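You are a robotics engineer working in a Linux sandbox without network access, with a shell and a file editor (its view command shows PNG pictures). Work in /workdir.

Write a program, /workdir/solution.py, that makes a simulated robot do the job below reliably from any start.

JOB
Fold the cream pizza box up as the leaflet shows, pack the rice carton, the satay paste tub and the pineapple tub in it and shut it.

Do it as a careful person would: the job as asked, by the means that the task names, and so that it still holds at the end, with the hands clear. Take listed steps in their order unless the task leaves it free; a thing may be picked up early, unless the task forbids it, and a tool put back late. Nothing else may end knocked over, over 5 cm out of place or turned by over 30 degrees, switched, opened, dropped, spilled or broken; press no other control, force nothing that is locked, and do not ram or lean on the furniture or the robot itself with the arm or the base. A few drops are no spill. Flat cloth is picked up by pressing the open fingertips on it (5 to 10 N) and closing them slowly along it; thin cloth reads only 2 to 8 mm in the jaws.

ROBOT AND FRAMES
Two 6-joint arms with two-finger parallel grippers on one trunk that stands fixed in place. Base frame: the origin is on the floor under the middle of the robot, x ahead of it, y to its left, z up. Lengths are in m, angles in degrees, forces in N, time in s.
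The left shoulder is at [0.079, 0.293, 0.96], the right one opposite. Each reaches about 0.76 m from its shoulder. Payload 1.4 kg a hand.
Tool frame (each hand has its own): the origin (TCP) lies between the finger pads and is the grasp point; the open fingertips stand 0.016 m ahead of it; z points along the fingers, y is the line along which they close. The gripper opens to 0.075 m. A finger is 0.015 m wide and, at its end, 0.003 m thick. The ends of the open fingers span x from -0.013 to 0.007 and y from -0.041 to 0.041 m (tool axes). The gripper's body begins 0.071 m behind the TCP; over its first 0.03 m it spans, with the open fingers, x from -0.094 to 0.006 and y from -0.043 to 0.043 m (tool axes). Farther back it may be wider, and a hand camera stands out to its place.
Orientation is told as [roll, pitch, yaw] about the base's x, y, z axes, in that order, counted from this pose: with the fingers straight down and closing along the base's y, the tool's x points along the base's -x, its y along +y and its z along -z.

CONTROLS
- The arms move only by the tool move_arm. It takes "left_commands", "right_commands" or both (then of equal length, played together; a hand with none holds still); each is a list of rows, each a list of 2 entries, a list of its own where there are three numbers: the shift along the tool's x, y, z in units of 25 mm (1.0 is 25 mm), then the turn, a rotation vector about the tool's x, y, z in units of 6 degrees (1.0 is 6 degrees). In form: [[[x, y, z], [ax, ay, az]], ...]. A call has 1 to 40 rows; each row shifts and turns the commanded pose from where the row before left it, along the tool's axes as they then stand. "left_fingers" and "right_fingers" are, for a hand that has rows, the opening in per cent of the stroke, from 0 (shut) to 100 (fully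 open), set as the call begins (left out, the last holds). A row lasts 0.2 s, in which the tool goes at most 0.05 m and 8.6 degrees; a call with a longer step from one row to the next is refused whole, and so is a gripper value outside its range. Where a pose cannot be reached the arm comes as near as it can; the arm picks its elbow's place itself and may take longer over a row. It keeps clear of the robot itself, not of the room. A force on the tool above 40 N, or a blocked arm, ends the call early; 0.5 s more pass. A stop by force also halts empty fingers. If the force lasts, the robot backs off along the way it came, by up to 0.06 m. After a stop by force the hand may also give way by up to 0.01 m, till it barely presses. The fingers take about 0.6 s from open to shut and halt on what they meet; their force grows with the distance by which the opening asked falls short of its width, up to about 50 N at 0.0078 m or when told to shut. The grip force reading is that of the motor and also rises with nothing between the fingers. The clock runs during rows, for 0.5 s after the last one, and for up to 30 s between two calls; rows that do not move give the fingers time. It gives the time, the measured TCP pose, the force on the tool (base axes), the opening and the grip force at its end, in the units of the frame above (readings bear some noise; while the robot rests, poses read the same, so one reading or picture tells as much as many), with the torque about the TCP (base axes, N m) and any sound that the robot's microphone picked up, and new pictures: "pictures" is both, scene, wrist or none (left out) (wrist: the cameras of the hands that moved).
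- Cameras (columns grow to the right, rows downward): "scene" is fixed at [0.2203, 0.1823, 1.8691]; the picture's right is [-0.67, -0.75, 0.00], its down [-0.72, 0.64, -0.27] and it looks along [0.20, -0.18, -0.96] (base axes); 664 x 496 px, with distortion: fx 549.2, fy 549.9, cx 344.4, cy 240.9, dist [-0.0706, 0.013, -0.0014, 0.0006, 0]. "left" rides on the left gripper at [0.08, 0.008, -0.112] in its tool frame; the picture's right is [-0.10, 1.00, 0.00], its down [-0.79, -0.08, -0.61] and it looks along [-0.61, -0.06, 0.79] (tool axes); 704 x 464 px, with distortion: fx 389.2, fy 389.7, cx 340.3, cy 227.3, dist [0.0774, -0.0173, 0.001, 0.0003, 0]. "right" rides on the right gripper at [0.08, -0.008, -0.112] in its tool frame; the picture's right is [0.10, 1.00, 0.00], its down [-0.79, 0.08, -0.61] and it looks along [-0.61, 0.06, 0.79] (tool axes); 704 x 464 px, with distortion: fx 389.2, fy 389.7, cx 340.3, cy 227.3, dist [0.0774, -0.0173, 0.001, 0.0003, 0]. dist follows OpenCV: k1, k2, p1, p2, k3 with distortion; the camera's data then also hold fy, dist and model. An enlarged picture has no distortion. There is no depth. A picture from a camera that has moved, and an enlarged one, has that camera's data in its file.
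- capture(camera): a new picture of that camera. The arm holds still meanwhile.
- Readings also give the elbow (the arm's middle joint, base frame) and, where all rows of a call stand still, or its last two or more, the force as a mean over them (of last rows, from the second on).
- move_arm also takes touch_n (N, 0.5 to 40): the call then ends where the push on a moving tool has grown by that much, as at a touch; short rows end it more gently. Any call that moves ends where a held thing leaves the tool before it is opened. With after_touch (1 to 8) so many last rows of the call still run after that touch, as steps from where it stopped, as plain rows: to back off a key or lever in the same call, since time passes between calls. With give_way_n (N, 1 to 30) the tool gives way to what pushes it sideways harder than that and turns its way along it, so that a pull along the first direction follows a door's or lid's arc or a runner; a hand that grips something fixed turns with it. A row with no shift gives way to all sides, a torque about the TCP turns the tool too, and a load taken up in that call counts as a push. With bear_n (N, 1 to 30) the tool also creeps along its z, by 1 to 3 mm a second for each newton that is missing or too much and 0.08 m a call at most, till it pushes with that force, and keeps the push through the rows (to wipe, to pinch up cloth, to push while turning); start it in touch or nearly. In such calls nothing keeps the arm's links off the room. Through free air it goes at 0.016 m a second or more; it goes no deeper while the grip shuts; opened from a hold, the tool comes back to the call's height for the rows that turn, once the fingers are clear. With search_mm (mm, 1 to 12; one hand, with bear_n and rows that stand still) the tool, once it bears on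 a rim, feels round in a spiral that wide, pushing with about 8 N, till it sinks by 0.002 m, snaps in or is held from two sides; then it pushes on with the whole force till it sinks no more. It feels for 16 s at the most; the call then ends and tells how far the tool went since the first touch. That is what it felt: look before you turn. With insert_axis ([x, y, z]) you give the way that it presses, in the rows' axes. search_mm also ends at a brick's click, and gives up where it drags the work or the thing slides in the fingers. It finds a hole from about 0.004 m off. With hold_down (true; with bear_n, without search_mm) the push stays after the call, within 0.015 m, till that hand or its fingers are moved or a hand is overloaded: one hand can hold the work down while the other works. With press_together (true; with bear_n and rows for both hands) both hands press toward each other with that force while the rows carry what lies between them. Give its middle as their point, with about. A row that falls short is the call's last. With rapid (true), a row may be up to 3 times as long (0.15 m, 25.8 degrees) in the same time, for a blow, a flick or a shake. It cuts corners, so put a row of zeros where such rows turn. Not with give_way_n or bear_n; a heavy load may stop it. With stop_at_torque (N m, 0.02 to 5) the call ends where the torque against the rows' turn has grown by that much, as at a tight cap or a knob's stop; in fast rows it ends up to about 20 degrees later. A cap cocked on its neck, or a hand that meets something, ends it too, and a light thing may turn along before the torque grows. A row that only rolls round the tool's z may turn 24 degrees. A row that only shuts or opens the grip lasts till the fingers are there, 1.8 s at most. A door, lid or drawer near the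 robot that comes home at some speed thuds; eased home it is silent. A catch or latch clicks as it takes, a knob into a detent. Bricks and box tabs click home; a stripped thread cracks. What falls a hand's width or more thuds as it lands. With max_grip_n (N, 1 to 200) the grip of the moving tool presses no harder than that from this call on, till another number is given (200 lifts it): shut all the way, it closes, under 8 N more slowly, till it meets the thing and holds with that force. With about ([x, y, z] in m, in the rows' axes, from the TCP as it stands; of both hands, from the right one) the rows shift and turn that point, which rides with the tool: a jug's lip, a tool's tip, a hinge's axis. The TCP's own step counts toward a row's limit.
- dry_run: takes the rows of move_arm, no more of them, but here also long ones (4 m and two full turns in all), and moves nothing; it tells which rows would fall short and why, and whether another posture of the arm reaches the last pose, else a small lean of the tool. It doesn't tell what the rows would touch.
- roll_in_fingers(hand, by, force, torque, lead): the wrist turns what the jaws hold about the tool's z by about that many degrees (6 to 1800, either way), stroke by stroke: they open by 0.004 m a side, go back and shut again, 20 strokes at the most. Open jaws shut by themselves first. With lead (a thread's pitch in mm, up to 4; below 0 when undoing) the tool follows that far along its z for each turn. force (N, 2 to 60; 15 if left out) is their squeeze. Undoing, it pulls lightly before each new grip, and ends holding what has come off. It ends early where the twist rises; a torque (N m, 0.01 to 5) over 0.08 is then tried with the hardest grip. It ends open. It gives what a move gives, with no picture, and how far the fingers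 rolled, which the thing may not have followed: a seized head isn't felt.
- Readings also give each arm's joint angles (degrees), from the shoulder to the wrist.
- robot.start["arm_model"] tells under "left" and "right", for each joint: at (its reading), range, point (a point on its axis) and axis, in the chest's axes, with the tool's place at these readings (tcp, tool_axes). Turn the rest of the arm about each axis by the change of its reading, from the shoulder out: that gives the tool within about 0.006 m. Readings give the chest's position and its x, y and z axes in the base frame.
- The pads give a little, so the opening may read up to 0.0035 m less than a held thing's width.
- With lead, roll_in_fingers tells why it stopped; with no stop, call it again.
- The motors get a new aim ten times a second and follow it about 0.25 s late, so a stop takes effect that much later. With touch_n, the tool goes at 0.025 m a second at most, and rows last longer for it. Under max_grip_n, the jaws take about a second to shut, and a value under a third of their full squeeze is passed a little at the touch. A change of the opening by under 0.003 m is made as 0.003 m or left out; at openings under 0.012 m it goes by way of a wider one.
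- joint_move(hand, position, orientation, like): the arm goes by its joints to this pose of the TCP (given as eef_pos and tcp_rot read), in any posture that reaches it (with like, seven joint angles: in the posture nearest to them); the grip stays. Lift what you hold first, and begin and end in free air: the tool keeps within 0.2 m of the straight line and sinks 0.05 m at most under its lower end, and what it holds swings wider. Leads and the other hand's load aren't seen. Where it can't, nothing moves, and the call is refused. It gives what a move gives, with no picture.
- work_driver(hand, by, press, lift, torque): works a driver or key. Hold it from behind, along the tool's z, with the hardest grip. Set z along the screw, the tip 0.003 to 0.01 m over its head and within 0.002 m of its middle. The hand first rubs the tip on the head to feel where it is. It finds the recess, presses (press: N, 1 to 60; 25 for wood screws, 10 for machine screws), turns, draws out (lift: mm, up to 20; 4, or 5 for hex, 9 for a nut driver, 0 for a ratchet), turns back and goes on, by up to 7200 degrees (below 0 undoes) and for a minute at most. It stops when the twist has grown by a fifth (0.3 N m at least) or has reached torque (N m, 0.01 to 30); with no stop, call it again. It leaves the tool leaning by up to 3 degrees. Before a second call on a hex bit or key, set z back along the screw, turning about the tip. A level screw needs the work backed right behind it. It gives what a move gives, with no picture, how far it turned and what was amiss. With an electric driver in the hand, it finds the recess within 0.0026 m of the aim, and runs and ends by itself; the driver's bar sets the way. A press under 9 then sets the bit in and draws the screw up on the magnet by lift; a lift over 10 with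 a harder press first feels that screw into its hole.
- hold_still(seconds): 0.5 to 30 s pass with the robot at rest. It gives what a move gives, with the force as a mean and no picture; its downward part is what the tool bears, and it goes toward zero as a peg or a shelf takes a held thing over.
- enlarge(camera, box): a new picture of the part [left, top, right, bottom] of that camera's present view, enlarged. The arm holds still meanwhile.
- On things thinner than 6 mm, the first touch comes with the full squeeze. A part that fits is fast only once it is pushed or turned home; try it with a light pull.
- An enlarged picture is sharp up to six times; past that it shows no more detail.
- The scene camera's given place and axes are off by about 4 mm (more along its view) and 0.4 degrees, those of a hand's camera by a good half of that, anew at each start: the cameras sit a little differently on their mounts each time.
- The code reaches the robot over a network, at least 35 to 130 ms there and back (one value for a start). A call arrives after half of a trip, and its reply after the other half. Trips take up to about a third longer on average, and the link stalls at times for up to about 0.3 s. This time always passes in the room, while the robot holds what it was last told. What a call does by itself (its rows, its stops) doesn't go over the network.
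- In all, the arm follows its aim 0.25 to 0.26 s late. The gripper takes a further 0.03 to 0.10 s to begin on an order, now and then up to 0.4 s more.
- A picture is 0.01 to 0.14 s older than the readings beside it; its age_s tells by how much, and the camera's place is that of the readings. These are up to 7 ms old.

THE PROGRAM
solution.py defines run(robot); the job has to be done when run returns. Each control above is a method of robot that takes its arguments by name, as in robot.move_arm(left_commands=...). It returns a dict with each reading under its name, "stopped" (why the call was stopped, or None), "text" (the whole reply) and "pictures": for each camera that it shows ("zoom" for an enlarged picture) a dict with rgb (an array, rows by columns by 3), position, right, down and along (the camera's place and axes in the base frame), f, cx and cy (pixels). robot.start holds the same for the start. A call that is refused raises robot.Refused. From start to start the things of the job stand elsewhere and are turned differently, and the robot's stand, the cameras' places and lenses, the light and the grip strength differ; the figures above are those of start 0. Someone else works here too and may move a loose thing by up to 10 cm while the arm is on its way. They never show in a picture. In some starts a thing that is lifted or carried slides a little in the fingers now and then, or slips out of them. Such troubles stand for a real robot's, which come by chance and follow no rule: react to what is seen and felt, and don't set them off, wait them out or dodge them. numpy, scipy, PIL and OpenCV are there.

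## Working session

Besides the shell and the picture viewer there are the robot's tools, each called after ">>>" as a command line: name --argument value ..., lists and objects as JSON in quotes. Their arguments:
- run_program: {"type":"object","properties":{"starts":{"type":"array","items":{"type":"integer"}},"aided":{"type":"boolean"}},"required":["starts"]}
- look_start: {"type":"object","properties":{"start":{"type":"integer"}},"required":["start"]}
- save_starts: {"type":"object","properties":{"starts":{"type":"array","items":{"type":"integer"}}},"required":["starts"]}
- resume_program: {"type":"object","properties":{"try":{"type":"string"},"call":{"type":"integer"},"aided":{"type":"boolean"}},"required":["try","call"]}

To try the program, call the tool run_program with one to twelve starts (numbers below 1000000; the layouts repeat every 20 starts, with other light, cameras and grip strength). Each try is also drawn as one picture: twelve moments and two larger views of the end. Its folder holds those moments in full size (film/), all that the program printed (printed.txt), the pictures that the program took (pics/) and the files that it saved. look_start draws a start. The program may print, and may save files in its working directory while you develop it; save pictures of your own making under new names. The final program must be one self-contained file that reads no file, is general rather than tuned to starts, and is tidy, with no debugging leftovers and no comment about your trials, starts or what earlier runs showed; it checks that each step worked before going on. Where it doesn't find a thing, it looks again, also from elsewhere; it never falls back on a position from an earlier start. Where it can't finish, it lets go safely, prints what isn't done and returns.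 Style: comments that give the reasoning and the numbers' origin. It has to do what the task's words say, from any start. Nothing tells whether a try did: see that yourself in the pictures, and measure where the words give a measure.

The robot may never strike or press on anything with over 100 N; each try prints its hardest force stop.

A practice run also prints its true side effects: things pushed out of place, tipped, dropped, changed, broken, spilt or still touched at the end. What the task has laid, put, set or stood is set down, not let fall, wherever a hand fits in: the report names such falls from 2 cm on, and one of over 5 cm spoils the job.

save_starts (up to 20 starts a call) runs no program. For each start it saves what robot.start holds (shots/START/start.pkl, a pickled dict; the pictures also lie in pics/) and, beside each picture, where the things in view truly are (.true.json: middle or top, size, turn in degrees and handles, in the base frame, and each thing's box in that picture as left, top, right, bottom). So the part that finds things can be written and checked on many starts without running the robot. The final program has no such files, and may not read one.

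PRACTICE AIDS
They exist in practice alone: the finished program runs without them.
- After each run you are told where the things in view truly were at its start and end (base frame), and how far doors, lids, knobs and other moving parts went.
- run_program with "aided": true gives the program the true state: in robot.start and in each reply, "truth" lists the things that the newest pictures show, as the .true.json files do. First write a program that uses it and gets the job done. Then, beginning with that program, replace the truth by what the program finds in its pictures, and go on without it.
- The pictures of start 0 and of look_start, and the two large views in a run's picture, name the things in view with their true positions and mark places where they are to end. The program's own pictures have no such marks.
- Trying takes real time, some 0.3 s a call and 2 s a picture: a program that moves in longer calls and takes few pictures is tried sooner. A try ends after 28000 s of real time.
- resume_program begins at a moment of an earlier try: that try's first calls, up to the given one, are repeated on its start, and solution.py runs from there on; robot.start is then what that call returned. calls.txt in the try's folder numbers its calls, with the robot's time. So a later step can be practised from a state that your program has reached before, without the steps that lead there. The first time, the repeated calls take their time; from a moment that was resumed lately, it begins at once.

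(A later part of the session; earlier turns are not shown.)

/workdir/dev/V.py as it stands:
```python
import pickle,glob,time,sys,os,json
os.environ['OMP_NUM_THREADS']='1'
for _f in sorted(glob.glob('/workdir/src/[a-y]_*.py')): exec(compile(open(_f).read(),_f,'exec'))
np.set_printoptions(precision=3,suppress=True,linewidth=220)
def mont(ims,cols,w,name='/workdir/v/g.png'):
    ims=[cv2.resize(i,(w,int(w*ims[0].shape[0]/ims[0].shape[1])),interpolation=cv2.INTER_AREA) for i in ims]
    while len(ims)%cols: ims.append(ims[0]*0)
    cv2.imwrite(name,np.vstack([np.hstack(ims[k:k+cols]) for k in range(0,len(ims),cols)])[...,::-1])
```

View /workdir/runs/101_start13/film.png

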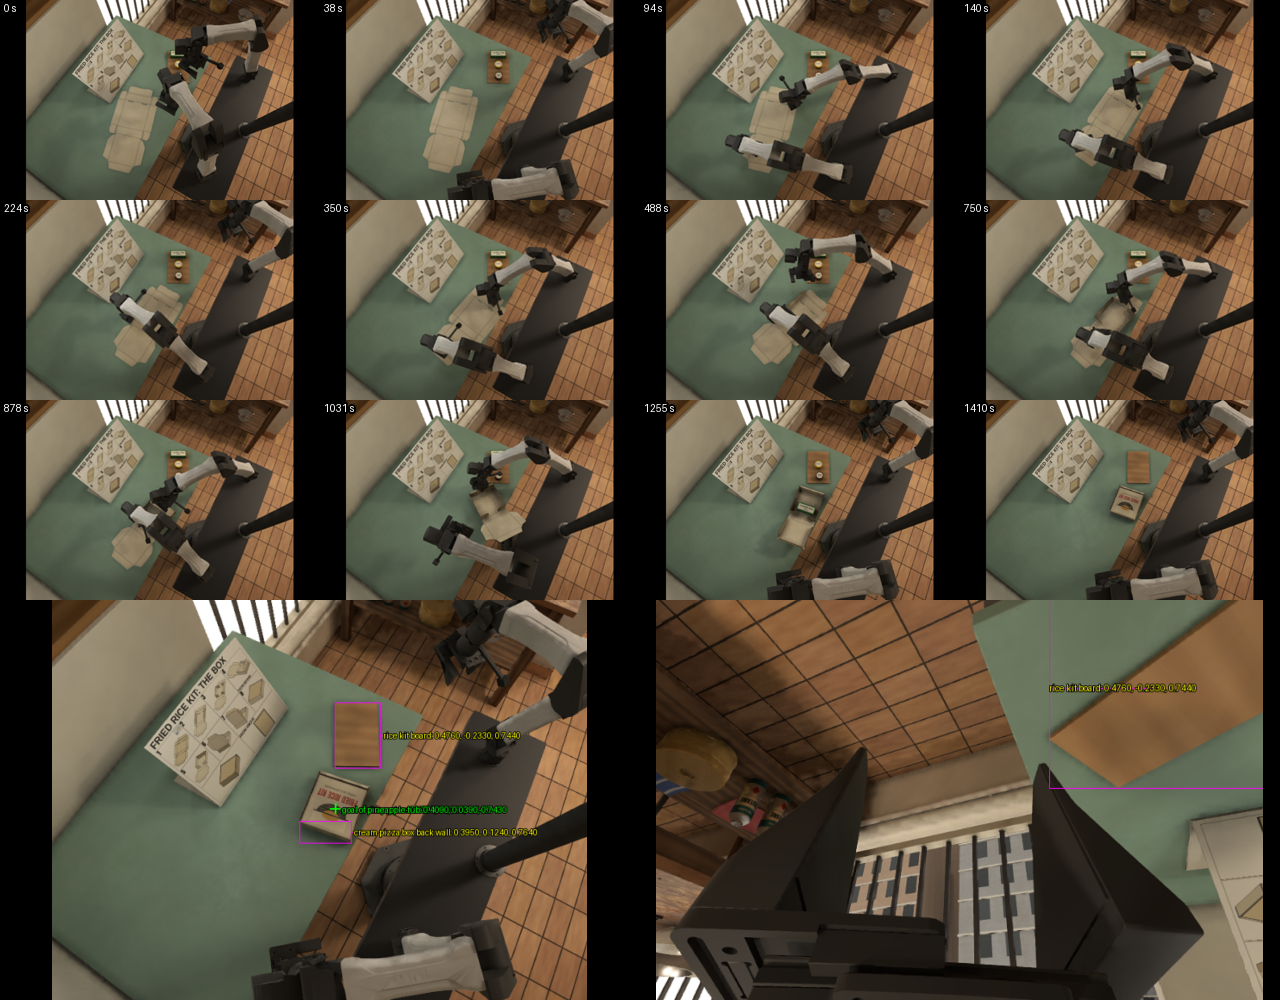

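```bash
cd /workdir; ls; wc -l src/*; cat dev/mk; ls runs | tail -20
```

```text
__pycache__
bak
dev
pics
runs
shots
solution.py
src
start0
v
   317 src/a_base.py
   147 src/b_box.py
   220 src/c_arm.py
   238 src/d_cam.py
    83 src/e_cal.py
   191 src/f_room.py
   107 src/g_route.py
   312 src/h_bench.py
   160 src/i_ways.py
   300 src/j_tray.py
   136 src/k_place.py
   268 src/l_lid.py
   270 src/m_pack.py
   139 src/n_run.py
  2888 total
#!/usr/bin/env python3
# mk [cheat=1] [until=N] [from=NNN_startS:call] [plain=1]
import sys,glob,pickle,base64,py_compile
o=dict(a.split('=') for a in sys.argv[1:]); s=''.join(open(f).read() for f in sorted(glob.glob('/workdir/src/[a-y]_*.py')))
if not o.get('plain'):
    state=None
    if 'from' in o:
        d,c=o['from'].split(':'); d=glob.glob(f'/workdir/runs/{d}')[0]; f=open(d+'/rec.pkl','rb')
        while True:
            try: r=pickle.load(f)
            except EOFError: break
            if r['kind']=='state' and r['call']==int(c): state=base64.b64encode(r['data']).decode()
        assert state
    s+=open('/workdir/dev/hook.py').read()+f"CHEAT={o.get('cheat',0)}\nUNTIL={o.get('until',99)}\nSTATE={state!r}\nFILM={1 if o.get('film')=='1' else o.get('film',0)!r}\n"
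    if 'extra' in o: s+=open(o['extra']).read()
open('/workdir/solution.py','w').write(s); py_compile.compile('/workdir/solution.py',doraise=True); print(len(s.splitlines()),'lines')
098_start6
098_start8
098_start9
099_start0
099_start1
099_start2
099_start3
099_start5
099_start6
099_start8
099_start9
100_start8
101_start11
101_start13
101_start15
101_start16
101_start17
101_start18
101_start19
101_start9
```

```bash
cd /workdir; cat src/m_pack.py
```

```text
# ------------------------------------------------------------------------------------------- packing and shutting

GRASP_HEIGHT = 0.013        # of the fingertips over what a thing stands on, m
GRASP_LEANS = (-10, 0, 10, 18, 25, 32, 40)      # with the camera's side lowered, the fingers' broad side clears the walls


def grasps(bench, arm, item, box, packed):
    """Ways to have a thing between the fingers, where it stands now or at its spot in the box; and for each candidate
    a number that tells how the thing then sits in the hand."""
    frame, foot = item.spot_in(box) if packed else (item.frame, item.foot)
    lean, along, across, azimuth = grid(GRASP_LEANS, (0,) if item.round else (0, -0.02, 0.02),
                                        (0,) if packed else (0, -0.008, 0.008),
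                                        range(0, 360, 15 if item.round and not packed else 180))
    side = heading(frame.place[2] + azimuth)
    points = frame.origin + UP * (foot - TABLE + GRASP_HEIGHT) + side * col(along) + np.cross(UP, side) * col(across)
    ways = Ways(arm, bench.room, axes(-UP * col(cosd(lean)) - side * col(sind(lean)), side), TIP, points[:, None],
                NO_FORCE, 0.06 * abs(lean - 25) + 40 * abs(along) + 250 * abs(across),
                item.size[1] + 0.008 if packed else STROKE, 0.07 * UP, (0, 0.07 * UP), box.raised(), clear=0.001, but=item)
    return ways, lean + along


def plan_pack(bench, box, item):
    """Taking and putting with the thing sitting alike in the hand, so that it stays upright. The left hand has the
    lid in its way, and is asked only if the right one can't."""
    for arm in (bench.right, bench.left) if item.frame else ():
        (takes, taken), (puts, put) = (grasps(bench, arm, item, box, packed) for packed in (False, True))
        rolls = [ik(arm.foot, ways.poses[0][:, 0], ways.poses[1][:, 0])[0][:, 5] for ways in (takes, puts)]
        cost = col(takes.cost) + puts.cost + 0.02 * abs(col(rolls[0]) - rolls[1])
        cost[col(taken[takes.numbers]) != put[puts.numbers]] = np.inf
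        if cost.min(initial=np.inf) < np.inf:
            i, j = np.unravel_index(cost.argmin(), cost.shape)
            return takes[i], puts[j]
    raise NoWay(f'the {item.name} is out of reach')


def in_reach(bench, item, frame):
    """Whether the thing could be packed from there."""
    now, item.frame = item.frame, frame
    try:
        return bool(plan_pack(bench, bench.box, item))
    except NoWay:
        return False
    finally:
        item.frame = now


def fetch(bench, item):
    """Drags a thing that no grasp reaches to where one does, under the shut fingertips."""
    here, lift = item.frame, UP * (item.foot - TABLE)
    R, lean, _ = upright_hands(here, (0, 15, 30, 45), range(0, 360, 45), range(0, 360, 30))
    top, sides = here.origin + lift + UP * item.size[2], item.outline(here, item.foot, (1,))
    for shift in (far * heading(toward) for far in (0.035, 0.06, 0.09) for toward in range(0, 360, 45)):
        if min(bench.room.gap(sides + shift, item).min(), bench.room.inside(top + shift) - 0.03) > 0.005 and \
                all(in_reach(bench, item, here.moved(*share * shift[:2])) for share in (1, 0.7)):
            with suppress(NoWay):
                way = cheapest(*(Ways(arm, bench.room, R, TIP, A([top, top + shift]), 3 * unit(shift) - 4 * UP,
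                                      0.05 * lean, leave=(-1, 0.04 * UP), card=bench.box.raised(), but=item)
                                 for arm in bench.arms))
                break
    else:
        raise GiveUp(f'reaching the {item.name}')
    arm, (first, last) = way.arm, way.aims
    bench.approach(way)
    arm.move(first.off(0.008 * UP))
    arm.settle(1)
    arm.move(first.off(force=-4 * UP), step=0.004)
    arm.lead([last], tries=4)
    end = arm.now()
    arm.move(end, end.off(0.04 * UP), step=0.01)
    item.frame = here.moved(*(end.point - top)[:2])


def hover_over(bench, item):
    """Brings a hand over a thing; its camera has the last word on where that is. Returns how to take and put it."""
    for _ in range(5):
        if not item.frame:
            bench.find(item)
        if not in_reach(bench, item, item.frame):
            fetch(bench, item)
        take, before = plan_pack(bench, bench.box, item)[0], item.frame
        bench.approach(take)
        # From a hand that leans far, the label is seen too flat on; it then looks from higher up.
        if not (bench.spot(item, bench.take(take.arm), before, 0.05) or
                bench.spot(item, bench.glance(take.arm, item.outline(before, item.foot, (2,))), before, 0.1)):
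            item.frame = None
        elif norm(item.frame.origin - before.origin) < 0.015:
            take, put = plan_pack(bench, bench.box, item)
            arm = take.arm
            if norm(turned(arm.aim.R, take.hover.R)) > 12 or norm(arm.aim.p - take.hover.p) > 0.04:
                bench.approach(take)
            return take, put
    raise Setback(f'the {item.name} was not where it had been seen')


def carry_over(bench, item, put, load):
    """Takes a thing over its spot in the box, also if the box is moved meanwhile. Returns the way to put it."""
    for _ in range(3):
        bench.go(put.arm, put.hover, item.size[1], load)
        with suppress(Moved):
            bench.confirm(put.arm)
            return put
        puts, seats = grasps(bench, put.arm, item, bench.box, True)
        alike = np.flatnonzero(seats[puts.numbers] == seats[put.number])
        if not len(alike):
            break
        put = puts[alike[0]]
    raise NoWay(f'the {item.name} cannot be put in from here')


def pack(bench, item):
    if not can_finish(bench):
        park(bench)
    take, put = hover_over(bench, item)
    arm, aim, place = take.arm, take.aims[0], (item.frame, item.foot)
    load = (item.outline(*place, (0, 2)) - aim.p) @ aim.R
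    bench.make_room(put)
    arm.move(aim.off(0.033 * UP))
    arm.settle()
    arm.move(aim, step=0.01)
    arm.settle(1)
    if abs(arm.grip(0.0, max_grip_n=15) - item.size[1]) > 0.007:
        raise Setback(f'the {item.name} is not between the fingers')
    item.frame, bench.carrier = None, arm
    arm.move(take.exit, step=0.02)
    try:
        put, place = carry_over(bench, item, put, load), item.spot_in(bench.box)
    except NoWay as setback:        # so it goes back to where it stood
        print(setback)
        put = take
        bench.go(arm, take.hover, item.size[1], load)
    aim = put.aims[0]
    arm.move(aim.off(0.05 * UP))
    arm.settle()
    arm.move(aim.off(0.004 * UP), step=0.01)
    arm.settle(1)
    arm.move(aim.off(force=-2 * UP), step=0.004)
    arm.grip(float(arm.read('finger_gap')) + 0.008, aim.off(), 2, max_grip_n=200)
    (item.frame, item.foot), bench.carrier = place, None
    arm.move(put.exit, step=0.015)
    if not bench.spot(item, bench.take(arm), item.frame, 0.04):
        bench.find(item)


# While the flap is tucked in: the lid's inclination, the y (mm) of the fingertip and its push (N). The flap springs
# out to 68 degrees and passes behind the front wall from 97 on. Pushed at its very edge that takes 3 N, about what the
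# box bears without sliding; so the fingertip keeps just above the wall, and the edge slides down the fingers' flank.
TUCK = A([(162, -106, 0), (162, -86, 1), (162.5, -74, 2.5), (165, -73, 3), (168, -74, 3)], float)
OVER_WALL = 54
STOP = -91      # y (mm) of shut fingertips that touch the front wall from outside


def lowering(box):
    """Rows of the back wall's and the lid's angle, how far from the lid's hinge it is pushed (mm) and how hard (N).
    The back wall has to be upright before the wings come down, or they jam on the back ears. A fresh lid's crease is
    stiff enough for that; one that has been bent before is first pushed close to its hinge."""
    back, lid = box['back'], box['lid']
    if lid < 22:
        keys = [(back, lid, 151, 0.3), (max(back, 80), lid + 9, 105, 1.5), (90, lid + 20, 90, 2)]
    else:
        keys = [(back, lid, 14, 0.5), (90, min(lid + 4, 58), 14, 5)]
    keys = A(keys + [(90, TUCK[0, 0] - 90, 90, 2)], float)
    rows = [np.linspace(a, b, int(max(abs(b - a)[:2].sum() / 5, abs(b - a)[2] / 12)) + 1, endpoint=False)
            for a, b in zip(keys, keys[1:])]
    return np.vstack(rows + [(90, inclination - 90, 90, 2) for inclination in [*TUCK[:, 0], 173, 181]])


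def plan_shut(bench, box):
    """The left fingertips push the lid. The right ones stop the box from sliding, and then tuck the flap in."""
    frame, (back, lid, lever, force) = box.frame, lowering(box).T
    lowered = box.bent({'back': back, 'lid': lid})
    flank = (163 - lever) * np.tan(np.radians(np.maximum(0, 63 - back - lid)))      # meets a low lid's edge first
    points, inward = lowered.at('lid', np.c_[25 + 0 * lever, 131.5 + lever, -2 - flank]), lowered.along('lid', UP)
    left = Pads(-frame.ey, 0.0, (45,), (0, 15))
    R = turn(frame.ex, np.interp(back + lid, (110, 155), (0, 23))) @ left.R[:, None]    # end on, the pads do not slip
    pushes = Ways(bench.left, bench.room, R, TIP, points, inward * col(force), 0.2 * left.lean, 0.0,
                  -0.01 * inward[0] - 0.06 * left.R[:, :, 2], (-1, 0.04 * UP))
    points = frame.at([(-15, STOP, 28), (-15, -106, 36)] + [(-15, y, OVER_WALL) for y in TUCK[:, 1]])
    forces = frame.ey * col(np.r_[0, 0, TUCK[:, 2]])
    right = Pads(frame.ey, 0.0, (30,), (0, 15, 30))
    tucks = Ways(bench.right, bench.room, right.R, TIP, points, forces, 0.1 * right.lean, 0.0,
                 0.04 * UP - 0.008 * frame.ey, (-1, 0.03 * (UP - frame.ey)))
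    options = [(pushes.cost[i] + tucks.cost[j], i, j) for i, push in enumerate(pushes.bodies)
               for j, tuck in enumerate(tucks.bodies) if arms_gap(push, tuck[:, 1:2]).min() > 0.005 and
               arms_gap(push[:, -len(TUCK) - 3:-3], tuck[:, 3:-1]).min() > 0.005]
    if not options:
        raise NoWay('the two hands find no room to shut the lid')
    cost, i, j = min(options)
    push = pushes[i]
    push.cost = cost
    return push, tucks[j]


def plan_end(bench, box, _):
    """The plan for shutting, for a place where the box can also be packed."""
    push, _ = plan_shut(bench, box)
    for item in bench.room.items:
        try:
            push.cost += sum(way.cost for way in plan_pack(bench, box, item)) / 2
        except NoWay:
            push.cost += 8 + cheapest(grasps(bench, bench.right, item, box, True)[0]).cost
    return push,


def can_finish(bench):
    with suppress(NoWay):
        return bool(plan_end(bench, bench.box, None))
    return False


def park(bench):
    """Stands the tray where it can be packed and shut. What is in it goes along."""
    held_plan(bench, plan_end)
    let_go(bench)
    for item in bench.room.items:
        if item.packed:
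            item.frame = item.spot_in(bench.box)[0]


def shut(bench):
    if not can_finish(bench):
        park(bench)
    push, tuck = plan_shut(bench, bench.box)
    left, right, ey, first = bench.left, bench.right, bench.box.frame.ey, len(push.aims) - len(TUCK) - 2
    stop = tuck.aims[0]
    bench.approach(tuck)
    bench.confirm(right)
    right.move(stop.off(-0.006 * ey))
    right.settle()
    right.move(stop.off(force=0.5 * ey), step=0.005)
    with bench.staying(right):
        bench.approach(push)
    left.move(push.hover.back(-0.06))
    left.settle(1)
    for k in range(0, first, 4):
        aims = push.aims[k:min(k + 4, first)]
        bench.rig.move({left: aims, right: [stop.off(force=ey * max(0.5, -0.7 * aims[-1].force @ ey))]}, {}, 0.012)
        if left.catch_up(5) > 0.025:
            raise Setback('the lid jams')
    right.move(stop.off(force=1.5 * ey))
    slid = ey * np.clip((right.now().point - stop.point) @ ey, -0.012, 0.004)
    right.trim = np.zeros(6)
    right.move(tuck.aims[1].off(slid), step=0.015)
    for on_lid, on_flap in zip(push.aims[first:], tuck.aims[2:]):
        aims = {left: [on_lid.off(slid, on_lid.force - 0.4 * on_flap.force)], right: [on_flap.off(slid, on_flap.force)]}
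        for _ in range(3):
            bench.rig.move(aims, {}, 0.01)
            if max(left.catch_up(7), right.catch_up(4)) < 0.003:
                break
    if (on_flap.point + slid - right.now().point) @ ey > 0.007:     # pressed now, the flap would be bent outward
        raise Setback('the flap does not give way')
    # The flap's edge may now stand on the wall, if the box has slid, or the lid may rest on the fingers' flank. So the
    # fingertip first pushes harder and then draws back, while the lid is pressed more and more.
    on_lid, left.trim = push.aims[-2], np.zeros(6)
    for press, depth, force in ((5, 0, 4), (7, 0.004, 5.5), (11, 0, 3), (12, -0.005, 0)):
        bench.rig.move({left: [on_lid.off(slid, -press * UP - 0.4 * force * ey)],
                        right: [on_flap.off(slid + depth * ey, force * ey)]}, {}, 0.008, 1)
        if left.now().point[2] < on_lid.point[2] + 0.005:
            break
    else:
        raise Setback('the flap does not go in')
    right.trim = np.zeros(6)
    bench.rig.move({left: [on_lid.off(slid, -5 * UP)], right: [right.now().off(-0.012 * ey), tuck.exit]}, {}, 0.01)
    left.lead([push.aims[-1].off(slid, -4 * UP - ey)], 0.0015, most=9)
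    bench.rig.wait(3)
    left.move(push.aims[-1].off(slid), push.exit, step=0.008)
    bench.rig.wait(5)       # a lid that is not held springs open slowly
    bench.box = bench.box.bent({'flap': 90.0})
    bench.look({'back': (10, 89, 92), 'lid': (0, 90, 97)})
```

```bash
cd /workdir; cp -r src bak/src_102; timeout 300 python3 dev/fake.py 9 2>&1 | tail -15; dev/mk
```

```text
== 9 ok sim 991 cpu 47 calls 522 pics 96
get_bearings t=43 cpu=1;slide [370, 155, -4, 0];lay_out t=106 cpu=2;fold_tray t=632 cpu=20;carry [380, 68, 9, 0];carry [390, 80, 55, 10];wing+ -> 88 cost 1.4 grip (25, 0);carry [380, 80, 35, 20];wing- -> 88 cost 3.4 grip (25, 0);carry [380, 68, 9, 0];fold_lid t=858 cpu=18;fetch [380, 68, 9, 0];fill t=932 cpu=4;close t=991 cpu=2
3034 lines
```

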